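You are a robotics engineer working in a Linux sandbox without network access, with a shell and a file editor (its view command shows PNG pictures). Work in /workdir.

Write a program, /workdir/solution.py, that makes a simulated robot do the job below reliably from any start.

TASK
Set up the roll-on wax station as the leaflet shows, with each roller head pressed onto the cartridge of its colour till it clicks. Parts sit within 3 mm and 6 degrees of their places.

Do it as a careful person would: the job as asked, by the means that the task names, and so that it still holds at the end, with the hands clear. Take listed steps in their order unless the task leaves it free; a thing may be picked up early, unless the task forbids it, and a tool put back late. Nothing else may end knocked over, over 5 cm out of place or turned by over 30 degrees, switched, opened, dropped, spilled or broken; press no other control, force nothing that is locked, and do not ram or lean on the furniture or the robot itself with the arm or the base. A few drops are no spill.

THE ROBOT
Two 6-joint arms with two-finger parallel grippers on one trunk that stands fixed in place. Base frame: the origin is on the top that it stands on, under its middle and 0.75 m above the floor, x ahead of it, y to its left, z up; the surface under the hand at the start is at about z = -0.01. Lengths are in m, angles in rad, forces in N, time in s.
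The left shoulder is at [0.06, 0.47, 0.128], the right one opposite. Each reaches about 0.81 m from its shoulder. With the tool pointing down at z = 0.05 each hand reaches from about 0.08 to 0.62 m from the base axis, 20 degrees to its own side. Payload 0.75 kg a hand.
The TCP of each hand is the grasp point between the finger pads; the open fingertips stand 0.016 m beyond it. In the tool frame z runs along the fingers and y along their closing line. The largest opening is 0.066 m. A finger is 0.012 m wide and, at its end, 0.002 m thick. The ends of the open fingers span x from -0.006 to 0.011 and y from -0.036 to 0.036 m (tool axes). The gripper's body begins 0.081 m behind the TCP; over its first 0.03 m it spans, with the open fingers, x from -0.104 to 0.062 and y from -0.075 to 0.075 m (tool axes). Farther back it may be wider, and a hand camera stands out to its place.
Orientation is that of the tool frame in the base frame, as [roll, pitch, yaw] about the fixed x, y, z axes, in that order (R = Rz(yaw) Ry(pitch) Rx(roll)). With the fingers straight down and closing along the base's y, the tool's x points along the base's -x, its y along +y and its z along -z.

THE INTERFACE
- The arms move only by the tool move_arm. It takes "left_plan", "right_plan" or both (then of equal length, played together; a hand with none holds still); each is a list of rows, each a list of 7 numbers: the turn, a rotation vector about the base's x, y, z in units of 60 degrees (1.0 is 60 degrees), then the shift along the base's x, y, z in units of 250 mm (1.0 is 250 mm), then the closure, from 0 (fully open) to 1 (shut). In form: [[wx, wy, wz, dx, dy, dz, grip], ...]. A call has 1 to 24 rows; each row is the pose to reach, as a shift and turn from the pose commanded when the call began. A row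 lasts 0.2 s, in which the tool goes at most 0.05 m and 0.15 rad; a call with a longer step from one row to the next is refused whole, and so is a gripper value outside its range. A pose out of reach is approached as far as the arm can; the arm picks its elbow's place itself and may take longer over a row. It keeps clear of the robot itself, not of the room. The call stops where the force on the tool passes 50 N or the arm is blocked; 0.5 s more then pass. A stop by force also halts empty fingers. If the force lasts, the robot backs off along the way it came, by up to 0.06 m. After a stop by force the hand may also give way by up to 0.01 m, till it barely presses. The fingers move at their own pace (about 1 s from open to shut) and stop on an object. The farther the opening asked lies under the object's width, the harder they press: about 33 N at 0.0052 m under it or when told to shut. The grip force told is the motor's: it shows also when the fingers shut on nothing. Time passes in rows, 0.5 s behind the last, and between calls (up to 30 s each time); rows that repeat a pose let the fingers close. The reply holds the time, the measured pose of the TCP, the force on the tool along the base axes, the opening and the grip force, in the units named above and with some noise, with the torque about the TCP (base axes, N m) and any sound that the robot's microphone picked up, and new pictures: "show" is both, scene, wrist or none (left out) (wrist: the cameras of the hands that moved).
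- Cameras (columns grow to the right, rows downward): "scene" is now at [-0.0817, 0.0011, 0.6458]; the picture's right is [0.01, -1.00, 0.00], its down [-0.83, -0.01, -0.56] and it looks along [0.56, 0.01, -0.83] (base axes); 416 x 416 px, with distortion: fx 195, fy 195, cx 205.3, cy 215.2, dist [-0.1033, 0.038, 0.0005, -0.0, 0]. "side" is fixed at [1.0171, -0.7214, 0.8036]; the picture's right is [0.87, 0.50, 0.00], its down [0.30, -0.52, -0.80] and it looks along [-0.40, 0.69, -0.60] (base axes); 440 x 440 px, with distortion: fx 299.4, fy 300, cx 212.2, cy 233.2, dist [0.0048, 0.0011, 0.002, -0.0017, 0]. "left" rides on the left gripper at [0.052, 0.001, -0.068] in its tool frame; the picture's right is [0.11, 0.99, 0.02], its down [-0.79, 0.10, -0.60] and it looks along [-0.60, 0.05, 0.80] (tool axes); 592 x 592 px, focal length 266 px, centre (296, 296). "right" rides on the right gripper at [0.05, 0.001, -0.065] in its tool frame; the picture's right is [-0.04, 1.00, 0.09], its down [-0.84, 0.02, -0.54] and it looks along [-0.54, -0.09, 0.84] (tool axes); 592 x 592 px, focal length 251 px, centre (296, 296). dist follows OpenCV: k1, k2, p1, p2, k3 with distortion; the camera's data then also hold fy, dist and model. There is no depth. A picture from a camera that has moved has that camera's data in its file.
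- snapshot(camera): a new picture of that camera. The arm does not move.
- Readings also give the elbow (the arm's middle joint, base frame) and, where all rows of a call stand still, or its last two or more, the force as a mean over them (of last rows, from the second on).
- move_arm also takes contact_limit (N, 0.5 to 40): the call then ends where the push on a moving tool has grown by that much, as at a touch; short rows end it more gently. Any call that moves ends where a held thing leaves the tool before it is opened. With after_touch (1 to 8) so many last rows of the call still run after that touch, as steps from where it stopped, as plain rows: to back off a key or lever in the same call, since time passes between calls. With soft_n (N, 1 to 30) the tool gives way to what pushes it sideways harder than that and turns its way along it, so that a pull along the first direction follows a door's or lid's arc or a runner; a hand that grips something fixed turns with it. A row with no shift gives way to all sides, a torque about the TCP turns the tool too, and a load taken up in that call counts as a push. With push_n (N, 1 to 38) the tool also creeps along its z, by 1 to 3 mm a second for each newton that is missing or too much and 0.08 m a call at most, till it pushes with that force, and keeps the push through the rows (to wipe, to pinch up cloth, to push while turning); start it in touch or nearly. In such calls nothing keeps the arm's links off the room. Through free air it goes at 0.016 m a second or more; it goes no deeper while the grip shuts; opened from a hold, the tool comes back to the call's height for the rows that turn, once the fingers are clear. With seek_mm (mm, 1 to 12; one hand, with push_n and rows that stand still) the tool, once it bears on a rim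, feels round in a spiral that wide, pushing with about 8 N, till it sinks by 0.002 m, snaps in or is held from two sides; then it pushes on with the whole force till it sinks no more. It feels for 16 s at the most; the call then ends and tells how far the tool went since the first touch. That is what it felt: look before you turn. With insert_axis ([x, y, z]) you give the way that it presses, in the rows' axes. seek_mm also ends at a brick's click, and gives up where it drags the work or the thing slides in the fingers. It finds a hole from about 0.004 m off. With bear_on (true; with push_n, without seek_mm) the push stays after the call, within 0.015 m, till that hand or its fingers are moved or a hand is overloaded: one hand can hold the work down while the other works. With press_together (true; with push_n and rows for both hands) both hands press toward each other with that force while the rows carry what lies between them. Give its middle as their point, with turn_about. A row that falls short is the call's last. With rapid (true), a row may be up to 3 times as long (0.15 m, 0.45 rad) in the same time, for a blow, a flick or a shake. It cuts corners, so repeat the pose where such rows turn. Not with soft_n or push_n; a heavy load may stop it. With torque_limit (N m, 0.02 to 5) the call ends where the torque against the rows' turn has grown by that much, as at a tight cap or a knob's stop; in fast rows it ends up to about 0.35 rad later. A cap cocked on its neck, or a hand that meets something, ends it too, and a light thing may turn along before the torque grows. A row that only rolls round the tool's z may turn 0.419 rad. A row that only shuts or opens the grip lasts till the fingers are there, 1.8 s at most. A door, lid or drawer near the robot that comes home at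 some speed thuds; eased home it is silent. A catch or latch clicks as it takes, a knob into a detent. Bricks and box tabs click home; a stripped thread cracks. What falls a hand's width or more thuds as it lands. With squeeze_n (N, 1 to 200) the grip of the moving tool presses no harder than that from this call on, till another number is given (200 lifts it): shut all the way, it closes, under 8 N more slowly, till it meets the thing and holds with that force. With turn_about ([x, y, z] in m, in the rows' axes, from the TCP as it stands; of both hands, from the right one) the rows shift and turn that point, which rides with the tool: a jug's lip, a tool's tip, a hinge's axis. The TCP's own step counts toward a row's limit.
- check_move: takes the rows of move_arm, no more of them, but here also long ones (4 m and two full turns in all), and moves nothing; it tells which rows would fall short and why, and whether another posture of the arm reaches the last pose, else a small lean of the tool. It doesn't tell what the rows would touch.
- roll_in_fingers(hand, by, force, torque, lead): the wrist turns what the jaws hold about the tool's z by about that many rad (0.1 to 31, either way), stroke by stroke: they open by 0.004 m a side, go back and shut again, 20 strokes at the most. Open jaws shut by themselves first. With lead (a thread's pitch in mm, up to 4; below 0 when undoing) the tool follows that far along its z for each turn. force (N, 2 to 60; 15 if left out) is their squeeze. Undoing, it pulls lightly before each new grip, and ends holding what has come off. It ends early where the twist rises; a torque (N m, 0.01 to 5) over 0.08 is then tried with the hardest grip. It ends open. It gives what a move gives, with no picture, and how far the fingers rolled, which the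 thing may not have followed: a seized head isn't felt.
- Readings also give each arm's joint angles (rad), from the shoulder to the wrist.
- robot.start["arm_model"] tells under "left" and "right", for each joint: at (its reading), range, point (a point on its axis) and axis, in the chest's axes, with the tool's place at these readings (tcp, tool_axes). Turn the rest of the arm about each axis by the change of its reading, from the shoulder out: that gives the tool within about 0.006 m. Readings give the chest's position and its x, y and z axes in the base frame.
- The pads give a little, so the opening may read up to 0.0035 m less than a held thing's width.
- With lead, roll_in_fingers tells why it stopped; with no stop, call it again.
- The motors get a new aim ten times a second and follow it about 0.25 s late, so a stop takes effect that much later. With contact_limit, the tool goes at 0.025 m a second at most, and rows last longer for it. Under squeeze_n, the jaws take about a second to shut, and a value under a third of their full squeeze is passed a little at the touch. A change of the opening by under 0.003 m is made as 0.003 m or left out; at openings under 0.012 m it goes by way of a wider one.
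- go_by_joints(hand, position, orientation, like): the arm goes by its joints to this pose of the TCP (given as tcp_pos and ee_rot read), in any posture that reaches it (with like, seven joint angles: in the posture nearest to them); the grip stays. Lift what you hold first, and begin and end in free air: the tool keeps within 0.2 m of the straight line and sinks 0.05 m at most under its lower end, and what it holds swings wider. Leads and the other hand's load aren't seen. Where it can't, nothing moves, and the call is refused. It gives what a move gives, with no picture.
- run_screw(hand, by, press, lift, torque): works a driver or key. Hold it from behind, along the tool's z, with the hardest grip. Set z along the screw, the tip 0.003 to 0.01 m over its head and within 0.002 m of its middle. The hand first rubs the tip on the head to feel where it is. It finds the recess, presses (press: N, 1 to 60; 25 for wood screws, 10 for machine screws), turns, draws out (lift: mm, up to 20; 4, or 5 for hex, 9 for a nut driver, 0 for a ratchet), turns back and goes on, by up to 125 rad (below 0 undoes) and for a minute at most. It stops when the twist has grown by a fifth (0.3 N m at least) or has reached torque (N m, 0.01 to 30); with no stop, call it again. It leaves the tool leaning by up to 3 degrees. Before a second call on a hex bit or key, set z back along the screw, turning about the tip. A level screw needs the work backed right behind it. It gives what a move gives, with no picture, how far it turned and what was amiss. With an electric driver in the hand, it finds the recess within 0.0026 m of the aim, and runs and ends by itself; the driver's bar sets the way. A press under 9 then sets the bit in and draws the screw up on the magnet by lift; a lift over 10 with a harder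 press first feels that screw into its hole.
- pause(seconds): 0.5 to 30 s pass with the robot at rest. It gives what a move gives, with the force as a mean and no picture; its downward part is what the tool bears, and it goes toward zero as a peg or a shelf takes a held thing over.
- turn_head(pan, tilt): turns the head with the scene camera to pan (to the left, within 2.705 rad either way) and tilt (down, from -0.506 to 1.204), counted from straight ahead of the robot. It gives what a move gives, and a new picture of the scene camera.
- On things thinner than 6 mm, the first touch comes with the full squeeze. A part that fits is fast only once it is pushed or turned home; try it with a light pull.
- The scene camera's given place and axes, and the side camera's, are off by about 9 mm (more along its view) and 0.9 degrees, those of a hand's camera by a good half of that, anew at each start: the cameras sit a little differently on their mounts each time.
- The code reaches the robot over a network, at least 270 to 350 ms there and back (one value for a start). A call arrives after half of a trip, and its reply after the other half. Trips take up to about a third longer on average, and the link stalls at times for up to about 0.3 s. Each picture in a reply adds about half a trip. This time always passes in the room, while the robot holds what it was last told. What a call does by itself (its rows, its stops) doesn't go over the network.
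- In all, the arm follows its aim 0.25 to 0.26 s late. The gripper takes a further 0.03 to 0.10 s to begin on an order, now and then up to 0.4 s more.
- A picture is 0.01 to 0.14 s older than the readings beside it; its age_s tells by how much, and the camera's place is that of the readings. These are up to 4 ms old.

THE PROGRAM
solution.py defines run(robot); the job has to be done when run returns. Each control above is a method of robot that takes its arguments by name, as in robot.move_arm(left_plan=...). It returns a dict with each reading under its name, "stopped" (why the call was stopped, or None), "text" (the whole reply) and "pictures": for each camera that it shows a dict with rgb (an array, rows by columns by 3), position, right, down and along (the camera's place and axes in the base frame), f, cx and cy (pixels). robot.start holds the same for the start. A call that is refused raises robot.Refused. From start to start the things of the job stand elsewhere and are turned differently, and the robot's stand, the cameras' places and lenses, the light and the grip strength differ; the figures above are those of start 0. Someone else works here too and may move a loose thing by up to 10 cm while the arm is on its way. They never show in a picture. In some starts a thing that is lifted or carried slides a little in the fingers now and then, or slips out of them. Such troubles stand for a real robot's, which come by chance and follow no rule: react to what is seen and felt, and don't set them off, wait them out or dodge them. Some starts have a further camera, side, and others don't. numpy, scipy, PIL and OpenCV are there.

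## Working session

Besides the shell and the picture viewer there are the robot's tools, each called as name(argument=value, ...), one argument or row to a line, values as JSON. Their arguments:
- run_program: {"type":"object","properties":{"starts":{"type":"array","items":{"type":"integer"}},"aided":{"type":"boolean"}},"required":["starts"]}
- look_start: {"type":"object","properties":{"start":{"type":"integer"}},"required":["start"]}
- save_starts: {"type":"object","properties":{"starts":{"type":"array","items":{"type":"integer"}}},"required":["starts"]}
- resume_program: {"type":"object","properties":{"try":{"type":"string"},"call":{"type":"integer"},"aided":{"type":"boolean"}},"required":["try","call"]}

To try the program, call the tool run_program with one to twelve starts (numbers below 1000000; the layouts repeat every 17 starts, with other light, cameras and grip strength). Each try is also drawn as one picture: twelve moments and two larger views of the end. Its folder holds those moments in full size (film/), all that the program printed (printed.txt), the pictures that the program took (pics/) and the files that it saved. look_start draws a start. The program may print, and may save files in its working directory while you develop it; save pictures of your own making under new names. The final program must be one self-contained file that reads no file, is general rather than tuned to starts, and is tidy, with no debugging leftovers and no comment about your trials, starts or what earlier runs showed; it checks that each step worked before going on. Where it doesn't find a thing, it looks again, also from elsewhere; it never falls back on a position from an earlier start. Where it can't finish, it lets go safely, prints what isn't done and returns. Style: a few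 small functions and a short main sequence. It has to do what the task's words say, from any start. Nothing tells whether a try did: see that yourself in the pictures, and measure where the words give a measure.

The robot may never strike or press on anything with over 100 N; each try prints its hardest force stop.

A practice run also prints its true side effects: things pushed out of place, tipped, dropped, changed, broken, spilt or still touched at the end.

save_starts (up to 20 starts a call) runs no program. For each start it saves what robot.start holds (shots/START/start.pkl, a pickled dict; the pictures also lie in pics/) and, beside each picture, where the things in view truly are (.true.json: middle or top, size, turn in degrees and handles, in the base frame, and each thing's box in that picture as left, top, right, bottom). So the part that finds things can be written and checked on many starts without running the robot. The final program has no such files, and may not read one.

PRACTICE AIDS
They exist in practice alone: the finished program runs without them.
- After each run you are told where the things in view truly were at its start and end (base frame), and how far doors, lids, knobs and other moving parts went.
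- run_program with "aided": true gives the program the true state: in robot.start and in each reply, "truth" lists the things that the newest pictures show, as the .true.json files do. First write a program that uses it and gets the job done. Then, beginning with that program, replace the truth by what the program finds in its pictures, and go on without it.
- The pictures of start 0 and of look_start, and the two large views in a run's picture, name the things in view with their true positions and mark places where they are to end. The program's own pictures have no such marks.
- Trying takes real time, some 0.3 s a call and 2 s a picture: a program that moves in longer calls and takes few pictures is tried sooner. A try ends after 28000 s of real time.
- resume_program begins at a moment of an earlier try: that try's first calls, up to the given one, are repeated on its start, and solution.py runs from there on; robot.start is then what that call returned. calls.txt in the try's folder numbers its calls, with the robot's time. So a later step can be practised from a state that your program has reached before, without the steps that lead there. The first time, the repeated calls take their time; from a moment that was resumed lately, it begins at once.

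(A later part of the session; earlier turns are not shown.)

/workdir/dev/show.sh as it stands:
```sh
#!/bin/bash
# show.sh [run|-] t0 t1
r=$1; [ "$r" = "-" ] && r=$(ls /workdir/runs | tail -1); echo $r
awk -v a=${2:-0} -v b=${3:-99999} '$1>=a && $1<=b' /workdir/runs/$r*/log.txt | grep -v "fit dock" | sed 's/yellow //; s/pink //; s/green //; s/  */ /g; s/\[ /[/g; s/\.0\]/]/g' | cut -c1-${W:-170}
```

run_program(
  starts=[75,76,77,78,79],
)

```text
start 75: the program ran to its end; ended at 1440 s after 983 calls; force stops 0; side effects: none; picture: runs/042_start75/film.png
truly, at the start (base frame, m): wax strip carton middle [0.324, 0.302, 0.05], turned 88.0 degrees; roll-on warmer middle [0.528, 0.253, 0.05], turned 101.0 degrees; honey wax cartridge middle [0.492, -0.431, 0.055], turned 95.0 degrees; roller cover middle [0.361, 0.189, 0.029], turned -91.0 degrees; roll-on warmer middle [0.446, 0.278, 0.05], turned 57.0 degrees; rose wax cartridge middle [0.485, -0.229, 0.055], turned -127.0 degrees; roller cover middle [0.262, 0.355, 0.029], turned -14.0 degrees; roll-on warmer middle [0.514, 0.05, 0.05], turned 87.0 degrees; aloe wax cartridge middle [0.492, -0.356, 0.055], turned -145.0 degrees; roller cover middle [0.147, 0.062, 0.021], turned -171.0 degrees; wide roller head middle [0.317, -0.306, 0.017], turned 88.0 degrees; medium roller head middle [0.322, -0.231, 0.017], turned -87.0 degrees; narrow roller head middle [0.323, -0.381, 0.017], turned -108.0 degrees; wax warmer dock middle [0.374, -0.038, 0.021], turned -92.0 degrees; wax kit board middle [0.374, -0.038, 0.004], turned -92.0 degrees; wax station leaflet middle [0.643, -0.046, 0.126], turned -92.0 degrees
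truly, at the end (base frame, m): wax strip carton middle [0.408, -0.039, 0.066], turned 88.0 degrees; roll-on warmer middle [0.357, -0.037, 0.066], turned 88.0 degrees; honey wax cartridge middle [0.359, 0.046, 0.087], turned -92.0 degrees; roller cover middle [0.356, -0.037, 0.142], turned -92.0 degrees; roll-on warmer middle [0.354, -0.122, 0.066], turned -92.0 degrees; rose wax cartridge middle [0.356, -0.037, 0.086], turned -92.0 degrees; roller cover middle [0.359, 0.047, 0.142], turned -92.0 degrees; roll-on warmer middle [0.359, 0.047, 0.066], turned 88.0 degrees; aloe wax cartridge middle [0.354, -0.122, 0.086], turned -92.0 degrees; roller cover middle [0.354, -0.122, 0.142], turned -92.0 degrees; wide roller head middle [0.359, 0.046, 0.149], turned 88.0 degrees; medium roller head middle [0.356, -0.037, 0.149], turned -91.0 degrees; narrow roller head middle [0.354, -0.122, 0.149], turned 88.0 degrees
The yellow cartridge: the right arm stopped in row 6 (right hand): the held thing left the tool; the commanded pose is now the measured one.
The wax station is set up.

start 76: the program ran to its end; ended at 1543 s after 732 calls; force stops 0; side effects: none; picture: runs/042_start76/film.png
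truly, at the start (base frame, m): wax strip carton middle [0.25, 0.296, 0.053], turned 96.0 degrees; roll-on warmer middle [0.418, 0.406, 0.05], turned -110.0 degrees; honey wax cartridge middle [0.482, -0.161, 0.058], turned -130.0 degrees; roller cover middle [0.286, 0.21, 0.032], turned 93.0 degrees; roll-on warmer middle [0.542, 0.271, 0.015], turned -116.0 degrees; rose wax cartridge middle [0.4, -0.375, 0.058], turned -105.0 degrees; roller cover middle [0.217, 0.19, 0.032], turned -84.0 degrees; roll-on warmer middle [0.45, -0.016, 0.053], turned -109.0 degrees; aloe wax cartridge middle [0.52, -0.404, 0.058], turned 31.0 degrees; roller cover middle [0.215, -0.094, 0.032], turned 96.0 degrees; wide roller head middle [0.334, -0.45, 0.011], turned -175.0 degrees; medium roller head middle [0.326, -0.221, 0.021], turned 106.0 degrees; narrow roller head middle [0.33, -0.4, 0.021], turned 91.0 degrees; wax warmer dock middle [0.341, -0.032, 0.024], turned -84.0 degrees; wax kit board middle [0.341, -0.032, 0.007], turned -84.0 degrees; wax station leaflet middle [0.609, -0.006, 0.129], turned -84.0 degrees
truly, at the end (base frame, m): wax strip carton middle [0.375, -0.029, 0.069], turned 96.0 degrees; roll-on warmer middle [0.325, -0.034, 0.069], turned 95.0 degrees; honey wax cartridge middle [0.317, 0.048, 0.089], turned -84.0 degrees; roller cover middle [0.325, -0.034, 0.144], turned 95.0 degrees; roll-on warmer middle [0.317, 0.049, 0.069], turned 96.0 degrees; rose wax cartridge middle [0.325, -0.034, 0.089], turned -84.0 degrees; roller cover middle [0.316, 0.048, 0.144], turned -84.0 degrees; roll-on warmer middle [0.333, -0.117, 0.069], turned -84.0 degrees; aloe wax cartridge middle [0.333, -0.117, 0.089], turned 96.0 degrees; roller cover middle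 [0.332, -0.118, 0.144], turned -84.0 degrees; wide roller head middle [0.317, 0.048, 0.15], turned -84.0 degrees; medium roller head middle [0.325, -0.034, 0.152], turned 95.0 degrees; narrow roller head middle [0.333, -0.117, 0.15], turned 96.0 degrees
The yellow head: it is not in sight.
The wax station is set up.

start 77: the program ran to its end; ended at 1350 s after 676 calls; force stops 0; side effects: none; picture: runs/042_start77/film.png
truly, at the start (base frame, m): wax strip carton middle [0.334, 0.295, 0.05], turned 87.0 degrees; roll-on warmer middle [0.525, 0.317, 0.05], turned -89.0 degrees; honey wax cartridge middle [0.474, -0.124, 0.055], turned -98.0 degrees; roller cover middle [0.348, 0.189, 0.03], turned -4.0 degrees; roll-on warmer middle [0.42, 0.289, 0.05], turned 169.0 degrees; rose wax cartridge middle [0.376, -0.269, 0.055], turned 168.0 degrees; roller cover middle [0.288, 0.201, 0.03], turned -93.0 degrees; roll-on warmer middle [0.505, 0.093, 0.05], turned 38.0 degrees; aloe wax cartridge middle [0.492, -0.32, 0.055], turned 38.0 degrees; roller cover middle [0.214, -0.047, 0.022], turned 85.0 degrees; wide roller head middle [0.213, -0.454, 0.007], turned 102.0 degrees; medium roller head middle [0.319, -0.199, 0.019], turned 87.0 degrees; narrow roller head middle [0.33, -0.338, 0.019], turned 94.0 degrees; wax warmer dock middle [0.374, -0.026, 0.022], turned -93.0 degrees; wax kit board middle [0.374, -0.026, 0.007], turned -93.0 degrees; wax station leaflet middle [0.646, -0.031, 0.129], turned -92.0 degrees
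truly, at the end (base frame, m): wax strip carton middle [0.407, -0.028, 0.065], turned 87.0 degrees; roll-on warmer middle [0.355, -0.104, 0.065], turned -93.0 degrees; honey wax cartridge middle [0.363, 0.055, 0.084], turned -93.0 degrees; roller cover middle [0.357, -0.024, 0.137], turned 87.0 degrees; roll-on warmer middle [0.358, -0.025, 0.065], turned 87.0 degrees; rose wax cartridge middle [0.358, -0.024, 0.084], turned -93.0 degrees; roller cover middle [0.362, 0.054, 0.137], turned -93.0 degrees; roll-on warmer middle [0.362, 0.054, 0.065], turned -93.0 degrees; aloe wax cartridge middle [0.355, -0.105, 0.084], turned 87.0 degrees; roller cover middle [0.355, -0.104, 0.137], turned 87.0 degrees; wide roller head middle [0.363, 0.055, 0.143], turned -93.0 degrees; medium roller head middle [0.358, -0.025, 0.143], turned 87.0 degrees; narrow roller head middle [0.355, -0.104, 0.143], turned -93.0 degrees
The wax station is set up.

start 78: the program ran to its end; ended at 1336 s after 649 calls; force stops 0; side effects: none; picture: runs/042_start78/film.png
truly, at the start (base frame, m): wax strip carton middle [0.301, 0.286, 0.047], turned 92.0 degrees; roll-on warmer middle [0.36, 0.343, 0.047], turned 129.0 degrees; honey wax cartridge middle [0.393, -0.44, 0.052], turned -103.0 degrees; roller cover middle [0.339, 0.189, 0.026], turned 145.0 degrees; roll-on warmer middle [0.496, 0.36, 0.047], turned 94.0 degrees; rose wax cartridge middle [0.475, -0.108, 0.052], turned 157.0 degrees; roller cover middle [0.26, 0.181, 0.026], turned -88.0 degrees; roll-on warmer middle [0.478, 0.06, 0.047], turned 68.0 degrees; aloe wax cartridge middle [0.596, -0.43, 0.002], turned 53.0 degrees; roller cover middle [0.197, -0.06, 0.022], turned -43.0 degrees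; wide roller head middle [0.344, -0.33, 0.014], turned -81.0 degrees; medium roller head middle [0.338, -0.405, 0.014], turned -84.0 degrees; narrow roller head middle [0.344, -0.242, 0.014], turned -80.0 degrees; wax warmer dock middle [0.371, -0.052, 0.018], turned -88.0 degrees; wax kit board middle [0.371, -0.052, 0.001], turned -88.0 degrees; wax station leaflet middle [0.645, -0.058, 0.123], turned -89.0 degrees
truly, at the end (base frame, m): wax strip carton middle [0.406, -0.051, 0.063], turned -88.0 degrees; roll-on warmer middle [0.355, -0.052, 0.063], turned 92.0 degrees; honey wax cartridge middle [0.351, 0.032, 0.084], turned -89.0 degrees; roller cover middle [0.351, 0.033, 0.14], turned 91.0 degrees; roll-on warmer middle [0.352, 0.032, 0.063], turned 92.0 degrees; rose wax cartridge middle [0.355, -0.053, 0.084], turned -89.0 degrees; roller cover middle [0.354, -0.053, 0.14], turned 92.0 degrees; roll-on warmer middle [0.358, -0.137, 0.063], turned 92.0 degrees; aloe wax cartridge middle [0.358, -0.136, 0.084], turned 91.0 degrees; roller cover middle [0.357, -0.136, 0.14], turned -88.0 degrees; wide roller head middle [0.351, 0.032, 0.147], turned -89.0 degrees; medium roller head middle [0.355, -0.053, 0.147], turned -88.0 degrees; narrow roller head middle [0.358, -0.136, 0.147], turned -88.0 degrees
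The green cartridge: the fingers missed it and shut to 55 mm.
The green cartridge: neither hand can get at it.
The wax station is set up.

start 79: the program ran to its end; ended at 1698 s after 815 calls; force stops 0; side effects: none; picture: runs/042_start79/film.png
truly, at the start (base frame, m): wax strip carton middle [0.33, 0.296, 0.045], turned 84.0 degrees; roll-on warmer middle [0.504, 0.228, 0.045], turned -176.0 degrees; honey wax cartridge middle [0.451, -0.329, 0.05], turned -74.0 degrees; roller cover middle [0.351, 0.185, 0.024], turned -96.0 degrees; roll-on warmer middle [0.61, 0.314, 0.008], turned -95.0 degrees; rose wax cartridge middle [0.523, -0.139, 0.037], turned 85.0 degrees; roller cover middle [0.278, 0.201, 0.024], turned -96.0 degrees; roll-on warmer middle [0.469, -0.032, 0.045], turned -110.0 degrees; aloe wax cartridge middle [0.388, -0.478, 0.042], turned 82.0 degrees; roller cover middle [0.137, -0.071, 0.017], turned -168.0 degrees; wide roller head middle [0.297, -0.202, 0.014], turned -102.0 degrees; medium roller head middle [0.213, -0.458, 0.001], turned -139.0 degrees; narrow roller head middle [0.288, -0.301, 0.014], turned -92.0 degrees; wax warmer dock middle [0.355, -0.035, 0.017], turned -96.0 degrees; wax kit board middle [0.355, -0.035, 0.001], turned -96.0 degrees; wax station leaflet middle [0.625, -0.062, 0.123], turned -95.0 degrees
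truly, at the end (base frame, m): wax strip carton middle [0.388, -0.039, 0.06], turned 84.0 degrees; roll-on warmer middle [0.339, -0.034, 0.06], turned 84.0 degrees; honey wax cartridge middle [0.347, 0.046, 0.08], turned -95.0 degrees; roller cover middle [0.347, 0.047, 0.134], turned -95.0 degrees; roll-on warmer middle [0.347, 0.046, 0.06], turned 84.0 degrees; rose wax cartridge middle [0.339, -0.035, 0.08], turned 84.0 degrees; roller cover middle [0.338, -0.034, 0.134], turned -96.0 degrees; roll-on warmer middle [0.331, -0.116, 0.06], turned -95.0 degrees; aloe wax cartridge middle [0.331, -0.116, 0.08], turned -95.0 degrees; roller cover middle [0.33, -0.117, 0.134], turned -95.0 degrees; wide roller head middle [0.347, 0.046, 0.141], turned 85.0 degrees; medium roller head middle [0.339, -0.035, 0.141], turned 84.0 degrees; narrow roller head middle [0.331, -0.117, 0.141], turned 85.0 degrees
The yellow head: it is no longer where it was seen.
The wax station is set up.
```

```bash
cd /workdir; cp solution.py solution_042.py; ls runs/042_start76 runs/042_start76/pics | head -20; ls runs/042_start76/pics | wc -l; awk '{printf "%s", ($4=="snapshot"?"["$1"]":($4=="check_move"?"c":"."))}' runs/042_start76/calls.txt | cut -c700-; echo; grep -h HEARD runs/037_*/log.txt | cut -d' ' -f2- | cut -c1-60 | sort | uniq -c; W=100 dev/show.sh 037_start64 1000 1200 | grep "TAP\|push\|HEARD\|IN PLACE\|==="
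```

```text
runs/042_start76:
calls.txt
film
film.png
pics
printed.txt
solution.py

runs/042_start76/pics:
000_left.json
000_left.png
000_right.json
000_right.png
000_scene.json
000_scene.png
000_side.json
000_side.png
005_left.json
005_left.png
007_left.json
382
...[363]....[368].[370].....[376].[378]............[391].[393]..[396]........[405].[407].[409].[411].[413].[415].[417].[419].[421].[423].[425].[427].[429].[431]...[435].[437].[439].[441].[443].[445].[447].[449].[451].[453].[455]..[458].[460].[462].[464]...[468].....[474]..[477].[479]..........[490]..[493]....[498].[500]...[504]............[517].[519]..[522]...[526]..[529]....[534].[536]....[541]...........[553].[555]..[558].[560]..[563]....[568].[570]...[574]...........[586].[588]..[591].[593]..[596].....[602]...[606]............[619]..[622]..[625]....[630]..[633]....[638].[640]......[647].........[657]....[662].[664].[666].[668]...[672].....[678].[680]...[684]..........[695].[697].....[703].................[721]....[726].[728].[730]..

     18 HEARD heard: snap
      1 HEARD heard: thud stopped in row 9 (right hand): the held th
      1 HEARD stopped in row 6 (right hand): the held thing left the
1012 ===== head left direct cost 2.8 width 0.023 tilt [6.0 6]
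1044 TAP head 0 [0 0] [-0.58 -1.2 -2.1 -0.36 0.33 -0.04] [0 0.2 3.5] droop 0.0 0.0222 32.6
1054 TAP head 1 [-0 0] [-0.6 -0.23 -2.9 -0.16 0.25 0.31] [-0.1 0.4 3.6] droop 0.0 0.0222 32.9
1056 HEARD heard: snap
1056 push 3 [0.23 0.16 1.0 -0.16 0.25 0.33] [-0.1 -1.6 4.6] [0 0]
1081 IN PLACE head [0.42 0.56 0.48 -0.02 -0.21 0.53] 0.69
1081 ===== head right direct cost 2.7 width 0.023 tilt [11.8 12]
1124 TAP head 0 [0 0] [0.48 0.11 0 -0.53 -0.79 0.21] [-0.1 1.1 1.6] droop 0.6 0.0224 33.0
1135 TAP head 1 [-0 0] [0.96 -0.63 -2.3 -0.44 -0.73 0.14] [2.8 5.2 4.8] droop 0.6 0.0222 33.1
1136 HEARD heard: snap
1136 push 3 [-0.32 0.28 1.0 -0.18 -0.23 0.19] [-0.1 1.0 6.1] [0 0]
1159 IN PLACE head [-0.25 0.53 1.8 -0.15 0.32 0.06] 0.71
1159 ===== head right direct cost 3.1 width 0.023 tilt [0.32 0.19]
```

```bash
cd /workdir; ls; wc -l src/*.py solution.py; grep -n "clicked" src/*.py
```

```text
dev
mont.py
pics
runs
shots
solution.py
solution_042.py
src
src_018
src_020
src_028
src_035
src_042
start0
v
   131 src/a_geometry.py
    84 src/b_shapes.py
   209 src/c_arm.py
   144 src/d_vision.py
    86 src/e_survey.py
   289 src/f_scene.py
   247 src/g_plan.py
   402 src/h_skills.py
   108 src/i_main.py
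  1665 solution.py
  3365 total
src/c_arm.py:66:        self.aim, self.goal, self.effort, self.clicked = self.reading(), self.angles(), np.zeros(6), False
src/c_arm.py:138:            self.clicked |= any(sound in self.reply["text"] for sound in ("click", "snap"))
src/h_skills.py:293:    force, step, trim, stalls, done, arm.clicked = 3, 5 * MM, np.zeros(3), 0, False, False
src/h_skills.py:304:        done = arm.clicked if part.kind == "head" else stalls > 1 and height < min(stalls - 1, 4) * MM
src/h_skills.py:327:        arm.clicked = False
src/h_skills.py:330:        if arm.clicked and part.kind == "head":
```

```bash
cd /workdir; cat src/h_skills.py
```

```text
# ---------------------------------------------------------------- keeping track of the things

# By how many mm and degrees a thing may seem to be off: when it is at rest, and when its seat guides it.
STEADY, GUIDED = (0.7, 0.7, 0.4, 0.15, 0.15, 0.7), (1.5, 1.5, 2, 0.4, 0.4, 2)


def travel(scene, arm, goal):
    """Move an arm through free air, once the other one is out of the way."""
    for other in scene.arms:
        if other is not arm:
            park(scene, other)
    arm.bias, arm.droop = np.zeros(6), 0
    if is_parked(arm):
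        arm.jump(arm.goal)        # a stop of the other arm resets this one's command, too
    arm.follow(plan_way(scene, arm, goal))


def is_parked(arm):
    return abs(arm.goal - station(arm, PARK)).max() < 0.05


def park(scene, arm):
    if not is_parked(arm):
        arm.follow(plan_way(scene, arm, station(arm, PARK)))


def look(scene, arm, point, count=1, views=(), distance=0.11):
    views = list(views)
    for _ in range(count):
        travel(scene, arm, plan_look(scene, arm, point, views, distance))
        views.append(View(arm))
    return views


def nearest_arm(scene, point):
    return min(scene.arms, key=lambda arm: norm(point - SHOULDERS[arm.side]))


def best_fit(scene, part, views, trials, about):
    """The best fit from (pose, doubt) trials, with its share of outline found; the first is favoured."""
    solids, fits = scene.opaque(part), []
    for pose, doubt in trials:
        reaches = (6, 4, 3, 2, 1, 1) if fits else (3, 2, 1, 1)
        pose, found, count = fit(part.shape, pose, views, solids, reaches, doubt, about)
        fits.append((pose, (found.sum() + 2) / (count.sum() + 4) - 0.06 * bool(fits)))
    pose, share = best_first(fits)[0]
    LOG("  fit", part.name, difference(np.eye(4), inv(about) @ pose @ inv(trials[0][0]) @ about) / U, f"{fits[0][1]:.2f} {share:.2f}", count, pic=(views[-1], part, pose))  #DEV
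    return pose, share


def confirm(scene, part, views):
    """Measure a standing or lying thing anew; tell whether it is still about where it was."""
    trials = [(part.pose, STEADY), (part.pose, (5, 5, 0.4, 0.15, 0.15, 5))]
    pose, share = best_fit(scene, part, views, trials, shift(part.pose[:3, 3]))
    if share > 0.9 * ENOUGH:
        part.pose = pose
    return part.pose is pose


def move_along(scene, holder, before):
    """What is fitted goes along with what holds it."""
    for part in scene.parts:
        if part.rests_on(holder):
            part.pose = holder.pose @ inv(before) @ part.pose


def track(scene, holder, views):
    """Measure the station anew, from the dock up to this holder. Fitted parts have hardly any play."""
    if holder.holder:
        track(scene, holder.holder, views)
    before = holder.pose
    in_sight = len(outline(holder.shape, before, views, scene.opaque(holder))[0]) > 5
    if not holder.holder and in_sight and not confirm(scene, holder, views):
        scene.stale = True
        raise Trouble("the dock is not where it was seen")
    if holder.holder:
        holder.pose, found, count = fit(holder.shape, holder.home(), views, scene.opaque(holder), (2, 1, 1), STEADY)
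        LOG("  track", holder.name, difference(np.eye(4), inv(holder.home()) @ holder.pose) / U, found, count, pic=(views[-1], holder, holder.pose))  #DEV
        if found.sum() < 0.35 * count.sum() - 8:
            for part in [holder] + [part for part in scene.parts if part.rests_on(holder)]:
                part.lose(part.pose)
            raise Trouble(f"the {holder.name} is no longer in its place")
    move_along(scene, holder, before)


def review(scene, view):
    """Give up the places of loose parts that a close picture should show and does not."""
    for part in scene.standing(scene.dock):
        if not part.fitted and norm(part.pose[:3, 3] - view.eye) < 0.3:
            _, found, count = fit(part.shape, part.pose, [view], scene.opaque(part), (2, 1, 1), (1,) * 6)
            if count[0] > 40 and found[0] < 0.5 * ENOUGH * count[0]:
                LOG("REVIEW lost", part.name, found / count, count, pic=(view, part, part.pose))  #DEV
                part.lose(part.pose)


def search_table(scene):
    """Photograph the whole table again, and find the dock and all loose parts anew."""
    views, before = [], scene.dock.pose
    LOG("SEARCH TABLE")  #DEV
    for arm, numbers in itertools.product(scene.arms, SURVEY):
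        with contextlib.suppress(Trouble):
            travel(scene, arm, station(arm, varied(numbers)))
            views.append(View(arm))
    scene.dock.pose, scene.stale = find_dock(views).pose, False
    move_along(scene, scene.dock, before)
    for part in scene.standing(scene.dock):
        if not part.fitted and not confirm(scene, part, views):
            part.lose(part.pose)
    KEEP("table", scene, views)  #DEV
    scene.search(views)
    scene.search(views, scene.dock.pose[:3, 3])


def in_place(scene, arm, part):
    """Look for a part in and on its seat in the station, and tell whether it is all the way home."""
    views = look(scene, arm, apply(part.home(), Z * part.shape.size[2] / 2), 3)
    track(scene, part.holder, views)
    KEEP("place", scene, views, part)  #DEV
    home, foot = part.home(), shift(-part.shape.middle)
    straight = [(shift(Z * height), part.depth() - height) for height in np.arange(0, part.depth() + 0.004, 0.005)]
    leaning = [(shift(Z * part.depth()) @ turn(axis * lean * DEG) @ shift(-Z * sunk), 0)
               for axis in (X, Y) for lean in (-33, -21, -10, 10, 21, 33) for sunk in (0, 0.01)]
    trials = [(home, GUIDED)] + [(home @ foot @ perch @ inv(foot), GUIDED if sunk > 0.02 else (4, 4, 5, 6, 6, 5))
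                                 for perch, sunk in straight + leaning]
    pose, share = best_fit(scene, part, views, trials, home @ shift(Z * part.shape.size[2] / 2))
    LOG("IN PLACE", part.name, difference(np.eye(4), inv(home) @ pose) / U, round(share, 2))  #DEV
    shining_through = 0.13 if part.kind == "cover" else 0
    if share < 0.9 * ENOUGH + shining_through:
        part.lose(shift(Z * part.depth()) @ home)
        return False
    part.pose = pose
    return all(apart(home, pose) < [2.7 * MM, 5 * DEG])


def search_nearby(scene):
    """Look for each part that has just gone missing round the place where it was last seen."""
    for part in sorted(scene.parts, key=lambda part: list(FITTINGS).index(part.kind)):
        seen = part.last_seen
        if part.pose is None and seen is not None:
            arm = nearest_arm(scene, seen[:3, 3])
            holders = [scene.dock] + [other for other in scene.parts if other.fitted]
            if part.holder in holders and part.off_home(seen)[0] < 0.02:
                part.fitted = in_place(scene, arm, part)
            if part.pose is None:
                views = look(scene, arm, np.r_[seen[:2, 3], 0.04], 8, distance=0.17)
                KEEP("near", scene, views)  #DEV
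                scene.search(views, seen[:3, 3])
                scene.stale |= part.pose is None
                LOG("SEARCH NEAR", part.name, seen[:3, 3], part.pose is not None and (part.pose[:3, 3], part.pose[2, :3], round(part.share * 100)))  #DEV
        part.last_seen = None


def find_missing(scene):
    if not scene.stale:
        search_nearby(scene)
    if scene.stale:
        search_table(scene)
        search_nearby(scene)


# ---------------------------------------------------------------- handling the parts

def measure_in_hand(scene, arm):
    """Measure how the part sits in the fingers, between which it may have slid and turned."""
    def trial(pose, reaches, doubt, favour=0.0):
        pose, found, count = fit(part.close_up, pose, [view], solids, reaches, doubt, pinch)
        slip = norm(apart(pinch, pose @ inv(expected) @ pinch) / [MM, DEG])
        return pose, found[0] / (count[0] + 8) - 0.004 * min(slip, 25) + favour

    def slid(pose):
        x, z, angle = random.normal(0, [5 * MM, 9 * MM, 10 * DEG]) * random.choice([0.3, 0.7, 1.5])
        return pinch @ shift([x, 0, z]) @ turn(Y * angle) @ inv(pinch) @ pose

    part, view, solids = arm.held, View(arm), scene.opaque(arm.held)
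    if part.kind == "carton":
        part.allow_for_dent(arm.read("grip_width") + 0.2 * MM)
    expected, pinch = view.tool @ arm.in_hand, view.tool @ shift(PINCH)
    INHAND(scene, arm, view)  #DEV
    fits = [trial(expected, (3, 2, 1, 1), (0.7, 0.5, 0.7, 0.5, 1, 0.4), 0.1 if part.kind == "cover" else 0.06)]
    for good in (0.88, 0.8, 0.7, 0.65, 0.6, 0.6, 0.55, 0.55):
        if best_first(fits)[0][1] < good:
            fits += [trial(slid(pose), (6, 4, 3, 2, 1, 1), (6, 0.4, 6, 0.4, 8, 0.4))
                     for pose, _ in (best_first(fits)[:4] * 40)[:40]]
    pose, share = best_first(fits)[0]
    LOG("  hand", part.name, difference(np.eye(4), inv(pinch) @ pose @ inv(expected) @ pinch) / U, f"{fits[0][1]:.2f} {share:.2f}", len(fits), pic=(view, part, pose))  #DEV
    if share < 0.5 * ENOUGH:
        raise Trouble("it cannot be made out in the fingers")
    arm.in_hand = inv(view.tool) @ pose
    return view


def squared_up(in_hand):
    """How a part sits in the tool frame once the pads have centred it and lie flat on its faces."""
    facing = max(np.hstack([in_hand[:3, :3], -in_hand[:3, :3]]).T, key=Y.dot)
    in_hand = swung(facing, Y, PINCH) @ in_hand
    return shift(-Y * in_hand[1, 3]) @ in_hand


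def grasp(scene, part, arm, grip, views):
    """Close in on a part, making sure on the way that it is still there, and shut the fingers on it."""
    arm.opening = grip.opening
    travel(scene, arm, arm.joints(part.pose @ grip.tool @ shift(-Z * BACK_OFF)))
    nearest = apply(inv(grip.tool), part.shape.corners)[:, 2].min()
    arm.line(part.pose @ grip.tool @ shift(Z * max(nearest - 0.02, -BACK_OFF)))
    view = View(arm)
    if not (confirm(scene, part, [view]) and confirm(scene, part, views + [view])):
        part.lose(part.pose)
        raise Trouble("it is no longer where it was seen")
    tool = part.pose @ grip.tool
    arm.line(tool @ shift(Z * max(nearest - 0.02, -BACK_OFF)))
    arm.settle(0.5 * MM + (arm.opening - grip.width) / 12, tries=8)
    arm.line(tool, 0.2)
    arm.settle(1 * MM)
    LOG("at grip", difference(tool, arm.tool()) / U)  #DEV
    arm.grip(0, squeeze_n=part.fitting.squeeze)
    arm.width = float(arm.read("grip_width"))
    LOG("gripped", arm.width, round(grip.width, 4), arm.read("grasp_force"), difference(tool, arm.tool()) / U)  #DEV
    if not -4.5 * MM < arm.width - grip.width < 3 * MM or apart(tool, arm.tool())[0] > 7 * MM:
        part.lose(part.pose)
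        raise Trouble(f"the fingers missed it and shut to {arm.width / MM:.0f} mm")
    arm.in_hand = inv(arm.tool()) @ part.pose
    if arm.width < grip.width + 1 * MM:
        arm.in_hand = squared_up(arm.in_hand)
    arm.held, part.pose, part.pressed = part, None, False


def let_go(arm, pose):
    """Open the fingers a little and draw them back, leaving the part at this pose."""
    arm.held.pose, arm.held = pose, None
    arm.grip(arm.width + SLACK * 0.8)
    arm.line(arm.tool() @ shift(-Z * BACK_OFF), 0.3)
    arm.opening = FULLY_OPEN


def height_over(arm, pose):
    return (inv(pose) @ arm.load())[2, 3]


def has_slipped(scene, arm):
    """Whether a tall part that seems to have sunk has rather given way in the fingers."""
    before = arm.in_hand
    if arm.held and arm.held.kind in TALL:
        measure_in_hand(scene, arm)
        if any(apart(before, arm.in_hand) > [3 * MM, 4 * DEG]):
            return True
    arm.in_hand = before
    return False


def put_down(scene, arm, spot, come_what_may=False):
    part = arm.held
    travel(scene, arm, arm.joints(shift(Z * LIFT) @ spot @ inv(arm.in_hand)))
    for height in (0.012, -0.002):
        if not come_what_may:
            measure_in_hand(scene, arm)
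        arm.carry(shift(Z * height) @ spot, 0.15)
    LOG("put down", difference(spot, arm.load()) / U, arm.read("wrist_force"))  #DEV
    arm.relax()
    if apart(spot, arm.load())[0] > 8 * MM and not come_what_may:
        raise Trouble("something is in the way where it was to be put down")
    let_go(arm, rocked(part, spot))


def tap(scene, arm, mouth):
    """Lower the part lightly onto the mouth of its seat; tell how far it sank in.
    A head that meets its cartridge early shows by how much the arm hangs lower than it reads."""
    arm.carry(mouth @ shift(Z * 3 * MM), 0.2)
    LOG("  over", FOOT(arm, arm.held, mouth), JOINTS(arm))  #DEV
    if arm.held.kind == "cover" and height_over(arm, mouth) > 0.011:
        arm.in_hand = arm.in_hand @ turn(Y * np.pi)
        raise Trouble("it rests on the roller, so it is upside down")
    arm.settle(0.6 * MM, apply(arm.in_hand, -arm.held.shape.middle))
    LOG("  settled", FOOT(arm, arm.held, mouth), JOINTS(arm))  #DEV
    arm.carry(mouth @ shift(-Z * 6 * MM), 0.06)
    LOG("  down", FOOT(arm, arm.held, mouth), JOINTS(arm))  #DEV
    if arm.held.kind == "head":
        arm.droop = min(arm.droop + max(height_over(arm, mouth), 0), 4 * MM)
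    return 0 if has_slipped(scene, arm) else -height_over(arm, mouth)


def seat(arm, part):
    """The place of the part in the hand, that way round in which it is held."""
    home = part.home()
    return home @ turn(Z * np.pi * (home[:3, 0] @ arm.load()[:3, 0] < 0))


def push_home(scene, arm, part):
    """Slide a part straight down its seat, pressing harder wherever it sticks, unless it tips or slips.
    Tell whether it came home: a head with a click, anything else by standing firm at the right height."""
    home = shift((arm.load() - seat(arm, part))[:3, 3] * [1, 1, 0]) @ seat(arm, part)
    force, step, trim, stalls, done, arm.clicked = 3, 5 * MM, np.zeros(3), 0, False, False
    height = height_over(arm, home)
    for _ in range(50):
        arm.carry(shift(trim) @ home @ shift(Z * max(height - step, min(height, 0))), 0.1, -Z * force, rows=3)
        LOG("push", round(force), FOOT(arm, part, home), arm.read("wrist_force"), trim[:2] / MM)  #DEV
        progress = height - height_over(arm, home)
        if progress > 1.5 * MM and height > part.depth() - 9 * MM and has_slipped(scene, arm):
            break
        drift = (arm.tool() - home @ inv(arm.in_hand))[:3, 3] * [1, 1, 0]
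        trim -= 0.7 * unit(drift) * max(norm(drift) - 0.8 * MM, 0)
        stalls = stalls + 1 if progress < 0.5 * MM else 0
        done = arm.clicked if part.kind == "head" else stalls > 1 and height < min(stalls - 1, 4) * MM
        stuck = force >= part.fitting.push and stalls > 1 or norm(arm.read("wrist_force")) > 42
        tipping = norm(trim) > 7 * MM + 0.25 * (part.depth() - height)
        height -= progress
        if done or stuck or tipping or height < -6 * MM:
            break
        if progress < step / 2:
            force = min(force + (4 if norm(drift) < 2 * MM else 1.5), part.fitting.push)
        force = max(force - max(progress - step, 0) * 0.3 / MM, 3)
        step = np.clip(2 * progress, 3 * MM, 0.008 if part.kind == "cover" else 0.02)
    arm.relax()
    return done


def insert(scene, arm, target):
    """Tap the part on its seat, in a slowly widening pattern, and push it in where it sinks deepest.
    Tell whether it was felt to come home."""
    part, depths, promising, pushes = arm.held, [], 3.5 * MM, 0
    travel(scene, arm, arm.joints(shift(Z * part.fitting.hover * MM) @ target @ inv(arm.in_hand)))
    for count in range(18):
        track(scene, part.holder, [measure_in_hand(scene, arm)])
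        aside = 0.6 * MM * max(count - 3, 0) ** 0.5 * turn(Z * 2.4 * count)[:3, 0]
        mouth = seat(arm, part) @ shift(aside + Z * part.depth())
        arm.clicked = False
        depths.append(tap(scene, arm, mouth))
        LOG("TAP", part.kind, count, aside[:2] / MM, FOOT(arm, part, mouth @ shift(-aside)), arm.read("wrist_force"), "droop", round(arm.droop / MM, 1), arm.read("grip_width"), arm.read("grasp_force"))  #DEV
        if arm.clicked and part.kind == "head":
            return True
        if depths[-1] > promising:
            if push_home(scene, arm, part):
                return True
            pushes += 1
            measure_in_hand(scene, arm)
            _, height, lean = part.off_home(arm.load())
            LOG("PUSHED", height / MM, lean / DEG)  #DEV
            if lean > 6 * DEG and height > part.depth() - 0.02:
                raise Trouble("it tipped in the fingers when it was pushed")
            if height < max(part.depth() - (3 if part.kind == "cartridge" else 10) * MM, pushes * 2.5 * MM):
                return False
            promising = depths[-1] + 4 * MM
        promising = max(promising - 2.5 * MM, max(depths[-4:]) - 0.7 * MM)
        arm.carry(mouth @ shift(Z * 8 * MM))
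    raise Trouble("it does not go into its seat")


def press(scene, part):
    """Press a part that stands proud in its seat home with the fingertips."""
    arm, tool, opening = plan_press(scene, part)
    LOG("===== PRESS", part.name, arm.side, "direct", 0)  #DEV
    part.pressed = True
    travel(scene, arm, arm.joints(shift(Z * LIFT) @ part.pose @ tool))
    confirm(scene, part, [View(arm)])
    arm.grip(opening, squeeze_n=200)
    arm.in_hand = inv(tool)
    arm.carry(shift(Z * 0.012) @ part.pose)
    arm.settle(0.6 * MM)
    arm.carry(part.pose, 0.06)
    push_home(scene, arm, part)
    arm.line(shift(Z * LIFT) @ arm.tool(), 0.3)
    arm.opening = FULLY_OPEN
    part.fitted = in_place(scene, arm, part)
    if not part.fitted:
        raise Trouble("it is not seen to sit in its place after it was pressed")


def advance(scene, part, move, direct):
    """Take a part once: to its place if the move is direct, else to a handier spot on the table."""
    ANNOUNCE(part, move, direct)  #DEV
    arm = move.arm
    views = look(scene, arm, part.pose[:3, 3])
    review(scene, views[0])
    if any(other.last_seen is not None for other in scene.parts):
        return
    grasp(scene, part, arm, move.grip, views)
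    arm.carry(shift(Z * LIFT) @ arm.load())
    measure_in_hand(scene, arm)
    if not direct:
        return put_down(scene, arm, plan_put_down(scene, arm) if move.target is None else move.target)
    felt_home = insert(scene, arm, move.target)
    arm.relax()
    let_go(arm, arm.load())
    part.fitted = in_place(scene, arm, part) and (felt_home or part.kind not in PRESSED_AT)
    if not part.fitted:
        raise Trouble("it has not come home in its place")


def recover(scene, arm, last_resort):
    """After trouble: get the hand clear and empty, with what it still holds put down in a free spot."""
    part = arm.held
    arm.relax()
    if part and arm.read("grip_width") < arm.width / 2:
        part.lose(arm.load())
        part = arm.held = None
    if not part and arm.opening == 0:
        arm.grip(arm.read("grip_width") + SLACK)
    arm.line(plan_retreat(scene, arm), 0.3)
    if part:
        put_down(scene, arm, plan_put_down(scene, arm), last_resort)
    arm.opening = FULLY_OPEN
```

```bash
cd /workdir; cat src/c_arm.py src/i_main.py
```

```text
# ---------------------------------------------------------------- the arms

SHOULDERS = {"left": [0.06, 0.47, 0.128], "right": [0.06, -0.47, 0.128]}
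LINKS = np.array([[0, 0, 0], [0, 0, 0], [0.05955, 0, 0.3], [0, 0, 0.3], [0, 0, 0], [0, 0, 0.19975]])
AXES = [2, 1, 1, 2, 1, 2]
LOWEST, HIGHEST = np.array([[-2.0, -1.2, 0.5, -2.0, 0.35, -2.9], [2.0, 1.12, 2.8, 2.0, 2.08, 2.9]])
STIFFNESS = np.array([43, 265, 227, 78, 37, 10.4])      # N m / rad
FULLY_OPEN = 0.066
ELBOW_ROOM = 0.25                                       # from the shoulder's axis


def chain(q):
    """The frames of the six joints about the shoulder; the last is the tool's."""
    frames = [np.eye(4)]
    for angle, link, axis in zip(np.moveaxis(q, -1, 0), LINKS, AXES):
        T = np.zeros(angle.shape + (4, 4)) + shift(link)
        a, b = (axis + 1) % 3, (axis + 2) % 3
        T[..., a, a] = T[..., b, b] = np.cos(angle)
        T[..., b, a], T[..., a, b] = np.sin(angle), -np.sin(angle)
        frames.append(frames[-1] @ T)
    return np.array(frames[1:])


def solve_joints(T):
    """Joint angles for tool poses about the shoulder, elbow up; NaN where they are too far."""
    x, y, z = np.moveaxis(T[..., :3, 3] - T[..., :3, :3] @ LINKS[5], -1, 0)
    upper, fore, crank = norm(LINKS[2]), norm(LINKS[3]), np.arctan2(LINKS[2, 0], LINKS[2, 2])
    cos = (x * x + y * y + z * z - upper ** 2 - fore ** 2) / (2 * upper * fore)
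    bend = np.arccos(np.where(abs(cos) < 1, cos, np.nan))
    lean = np.arctan2(np.hypot(x, y), z) - np.arctan2(fore * np.sin(bend), upper + fore * cos)
    q = np.stack([np.arctan2(y, x), lean - crank, bend + crank] + [0 * x] * 3, -1)
    W = chain(q)[2][..., :3, :3].swapaxes(-1, -2) @ T[..., :3, :3]
    q[..., 3:] = np.stack([np.arctan2(W[..., 1, 2], W[..., 0, 2]), np.arccos(W[..., 2, 2].clip(-1, 1)),
                           np.arctan2(W[..., 2, 1], -W[..., 2, 0])], -1)
    return q


def in_range(q, extra=0.0):
    return ((q > LOWEST - extra) & (q < HIGHEST + extra)).all(-1)


def torques(frames, point, force):
    """What each joint bears of a force at a point."""
    return dot(np.cross(point - frames[:, :3, 3], force), frames[range(6), :3, AXES])


def lag(q, heading):
    """How far a command has to lead the soft joints: their sag, and their friction on this heading."""
    frames = chain(q)
    elbow, wrist, tool = (torques(frames, frames[i, :3, 3], Z) for i in (2, 3, 5))
    sag = np.array([0, elbow[1] + wrist[1] + tool[1], 2 * wrist[2], 3.1 * tool[3], 2 * tool[4], 0])
    return (sag + heading * [0.3, 0.08 + 0.52 * abs(sag[1]), 0.42, 0.1, 0.11, 0.25]) * DEG


class Arm:
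    """One arm, moved by its true joint angles. `errors` holds what the calibration found:
    six joint offsets, the camera's shift and turn on its bracket, the shoulder's shift and turn."""

    def __init__(self, robot, side):
        self.robot, self.side, self.reply = robot, side, robot.start
        self.errors, self.heading, self.bias = np.zeros(18), np.zeros(6), np.zeros(6)
        self.opening, self.held, self.in_hand, self.width = FULLY_OPEN, None, None, 0
        self.mounts, self.camera, self.droop = [], None, 0
        self.aim, self.goal, self.effort, self.clicked = self.reading(), self.angles(), np.zeros(6), False

    def ask(self, control, **arguments):
        try:
            return getattr(self.robot, control)(**arguments)
        except self.robot.Refused as refusal:
            raise Trouble(f"{control} was refused: {refusal}") from refusal

    def read(self, name):
        return np.array(self.reply[f"{self.side}_{name}"])

    def reading(self):
        return shift(self.read("tcp_pos")) @ turn(Rotation.from_euler("xyz", self.read("ee_rot")).as_rotvec())

    def angles(self):
        signs = [-1 if self.side == "left" else 1, 1] * 3
        return self.read("joint angles")[[0, 1, 3, 4, 5, 6]] * np.take(signs, [0, 1, 1, 0, 1, 0])

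    def base(self):
        return moved(shift(SHOULDERS[self.side] - Z * self.droop), self.errors[12:])

    def correction(self, q):
        """What turns a pose as read, at these joint readings, into the true one."""
        return self.base() @ chain(q + self.errors[:6])[5] @ inv(shift(SHOULDERS[self.side]) @ chain(q)[5])

    def tool(self):
        return self.correction(self.angles()) @ self.reading()

    def joints(self, T):
        return solve_joints(inv(self.base()) @ T)

    def pose(self, q):
        return self.base() @ chain(q)[5]

    def lead(self, q, extra):
        return shift(SHOULDERS[self.side]) @ chain(q - self.errors[:6] + lag(q, self.heading) + extra)[5]

    def command(self, q, effort):
        """The pose to ask for so that the joints come to rest at q."""
        self.heading = np.clip(self.heading + (q + effort - self.goal - self.effort) / (0.06 * DEG), -1, 1)
        self.goal, self.effort = q, effort
        return self.lead(q, self.bias + effort)

    def plan(self, aims):
        rows = [[*np.roll(difference(self.aim, aim), 3) / np.repeat([60 * DEG, 0.25], 3), 1 - self.opening / FULLY_OPEN]
                for aim in aims]
        return {self.side + "_plan": np.array(rows).tolist()}

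    def cramped(self, tools):
        """Whether the robot would keep the hand from these poses, as too close to its own body."""
        inward = (SHOULDERS[self.side] - tools[-1][:3, 3]) * [1, 1, 0]
        if norm(inward) > ELBOW_ROOM:
            return False
        aims = [shift(unit(inward) * 3 * MM) @ self.lead(self.joints(T), 0) for T in tools]
        text = self.ask("check_move", **self.plan(aims))["text"]
        return "body" in text or "no clear posture" in text

    def jump(self, q):
        """An absolute command, which also makes the commanded pose known again after a stop."""
        aim = self.command(q, np.zeros(6))
        self.reply = self.ask("go_by_joints", hand=self.side, position=aim[:3, 3].tolist(),
                              orientation=Rotation.from_matrix(aim[:3, :3]).as_euler("xyz").tolist())
        self.aim = aim

    def play(self, poses, **options):
        aims = []
        for last, pose in zip([self.aim] + poses, poses):
            count = 1 + int(max(apart(last, pose) / [0.048, 0.128]))
            aims += [moved(last, difference(last, pose) * (i + 1) / count) for i in range(count)]
        for first in range(0, len(aims), 24):
            self.reply = self.ask("move_arm", **self.plan(aims[first:first + 24]), **options)
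            self.aim = aims[first:first + 24][-1]
            self.clicked |= any(sound in self.reply["text"] for sound in ("click", "snap"))
            HEARD(self)  #DEV
            if self.reply["stopped"] or "out of reach" in self.reply["text"]:
                return self.fell_short(self.reply["stopped"])

    def fell_short(self, stopped):
        """Go on from where a move has ended; it counts as failed unless it was only just out of reach."""
        LOG("STOP", stopped, self.read("wrist_force"), self.read("grip_width"), self.tool()[:3, 3])  #DEV
        failed = stopped or any(apart(self.pose(self.goal), self.tool()) > [0.01, 0.1])
        self.aim = self.reading()
        self.take_stock()
        with contextlib.suppress(Trouble):
            self.jump(self.goal)
        if failed:
            raise Trouble(f"the {self.side} arm {stopped or 'could not reach its goal'}")

    def follow(self, path, speed=1.0, effort=np.zeros(6), rows=1):
        """Go along path(s), joint angles for s from 0 to 1, easing in and out, and build up an effort."""
        for count in itertools.count(rows):
            s = np.linspace(0, 1, count + 1)
            qs = path(s - np.sin(2 * np.pi * s) / 16)
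            if np.isnan(qs).any():
                raise Trouble(f"the way is out of the {self.side} arm's reach")
            steps = np.diff(self.pose(qs), axis=0)
            shifts, turns = norm(steps[:, :3, 3], axis=1), norm(steps[:, :3, :3], axis=(1, 2))
            if shifts.max() < 0.038 * speed and turns.max() < 0.17 * speed:
                break
        aims = [self.command(q, e) for q, e in zip(qs[1:], np.linspace(self.effort, effort, count + 1)[1:])]
        self.play(aims + aims[-1:])

    def swing(self, q, speed=1.0):
        start = self.goal
        self.follow(lambda s: start + np.outer(s, q - start), speed)

    def line(self, T, speed=0.5, force=0 * Z, point=0 * Z, rows=1):
        """Go straight to a pose, and end up bearing with a force on what touches the given point."""
        start, effort = self.pose(self.goal), torques(self.base() @ chain(self.joints(T)), point, force) / STIFFNESS
        step = difference(start, T)
        self.follow(lambda s: self.joints(np.array([moved(start, step * t) for t in s])), speed, effort, rows)

    def take_stock(self, learn=0.0):
        """Go on from where the joints really are; in free air, learn a share of what they missed."""
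        now = self.joints(self.tool())
        self.bias = np.clip(self.bias + learn * (self.goal - now), -0.5 * DEG, 0.5 * DEG)
        self.goal, self.heading = now, np.zeros(6)

    def relax(self):
        """Stop pressing, and stay where the joints are."""
        self.take_stock()
        self.effort = np.zeros(6)
        step = difference(self.aim, self.command(self.goal, self.effort))
        self.play([moved(self.aim, step * share) for share in (0.25, 0.5, 0.75, 1)])

    def settle(self, within, point=0 * Z, tries=3):
        """In free air, trim the command till a point that rides on the tool is level with its goal."""
        goal = self.goal
        for _ in range(tries):
            if norm((apply(self.tool(), point) - apply(self.pose(goal), point)) * [1, 1, 0.3]) < within:
                return
            self.take_stock(0.25)
            self.swing(goal)

    def carry(self, T, speed=0.3, force=0 * Z, rows=1):
        """Like line, for the pose of the part in the hand."""
        self.line(T @ inv(self.in_hand), speed, force, T[:3, 3], rows)

    def load(self):
        return self.tool() @ self.in_hand

    def grip(self, opening, **options):
        self.opening = min(opening, FULLY_OPEN)
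        self.play([self.aim] * 3, **options)


# ---------------------------------------------------------------- the job

def get_bearings(arms):
    """Calibrate the arms and find the things; return the scene and the colour of each bay."""
    for attempt in range(3):
        try:
            views = survey(arms, [varied(numbers) for numbers in SURVEY] if attempt else SURVEY)
            matches = match_features(views)
            calibrate(arms, views, matches)
            dump((arms, views, matches, None), "survey.pkl")  #DEV
            scene = Scene(arms, views, matches)
            scene.search(views)
            scene.volume = None; dump(scene, "scene.pkl"); LOG("found", [round(getattr(p, "share", 0) * 100) for p in scene.parts])  #DEV
            return scene, dict(zip(BAYS, bay_colours(scene.dock, views)))
        except FAILURES as trouble:
            print(f"Looking over the table: {trouble}.")
            LOG("TROUBLE survey", TRACE(trouble))  #DEV
    raise Trouble("the station could not be made out")


def clear_hands(scene):
    for arm in scene.arms:
        for attempt in range(4):
            try:
                recover(scene, arm, attempt > 1)
                break
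            except FAILURES as trouble:
                print(f"Freeing the {arm.side} hand: {trouble}.")
                LOG("TROUBLE recover", TRACE(trouble))  #DEV


def far_bay_first(scene, kind):
    """The bays, from the end that is away from the parts, so that no hand reaches over fitted ones."""
    side = sum(apply(inv(scene.dock.pose), part.pose[:3, 3])[0] for part in scene.standing() if part.kind == kind)
    return sorted(BAYS, key=lambda bay: bay[0] * side)


def leaflet_steps(scene, colours):
    """The leaflet's steps in their order, as (name of the part, place on the dock)."""
    return [("carton", SLOT)] + [
        (f"{colours[bay]} {kind}" if kind in ("cartridge", "head") else kind, bay)
        for kind in list(FITTINGS)[1:] for bay in far_bay_first(scene, kind)]


def fitted(scene, name, place):
    return next((part for part in scene.parts if part.fitted and part.place == place and name in part.name), None)


def choose(scene, name, place):
    """The handiest loose part for a step; one that lies on the dock comes first."""
    alike = [part for part in scene.standing() if part.name == name and not part.fitted]
    if not alike:
        scene.stale = True
        raise Trouble("it is not in sight")
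    for part in alike:
        part.holder, part.place = fitted(scene, part.fitting.holder, place) or scene.dock, place
    if len(alike) == 1:
        return alike[0]
    on_dock = [part for part in alike
               if all(abs(inv(scene.dock.pose) @ part.pose)[:2, 3] < scene.dock.shape.size[:2] / 2 + 0.01)]
    return min(on_dock or alike, key=lambda part: min(direct_move(scene, part).cost, 15) + len(part.setbacks))


def assemble(scene, steps):
    """Work on the first step that is not done, again and again, till none is left."""
    troubles = 0
    for _ in range(6 * len(steps)):
        name, move = "table", None
        try:
            STATE(scene, steps)  #DEV
            find_missing(scene)
            left = [step for step in steps if not fitted(scene, *step)]
            if not left:
                return
            name, place = left[0]
            part = choose(scene, name, place)
            if part.needs_press():
                press(scene, part)
            else:
                move, direct = plan_move(scene, part)
                advance(scene, part, move, direct)
        except FAILURES as trouble:
            print(f"The {name}: {trouble}.")
            LOG("TROUBLE", name, TRACE(trouble))  #DEV
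            if move:
                part.setbacks.append(move)
            clear_hands(scene)
            troubles += 1 if move else 3
            if troubles > 20 or any(arm.held for arm in scene.arms):
                break
    raise Trouble(f"the work on the {name} kept failing")


def run(robot):
    arms, scene = [Arm(robot, side) for side in SHOULDERS], None
    CLOCK[0] = arms  #DEV
    try:
        scene, colours = get_bearings(arms)
        assemble(scene, leaflet_steps(scene, colours))
        print("The wax station is set up.")
    except Trouble as trouble:
        left = ", ".join(part.name for part in scene.parts if not part.fitted) if scene else "all parts"
        print(f"Not finished: {trouble}. Not fitted: {left}.")
    for arm in arms if scene else ():
        with contextlib.suppress(Trouble):
            park(scene, arm)
```

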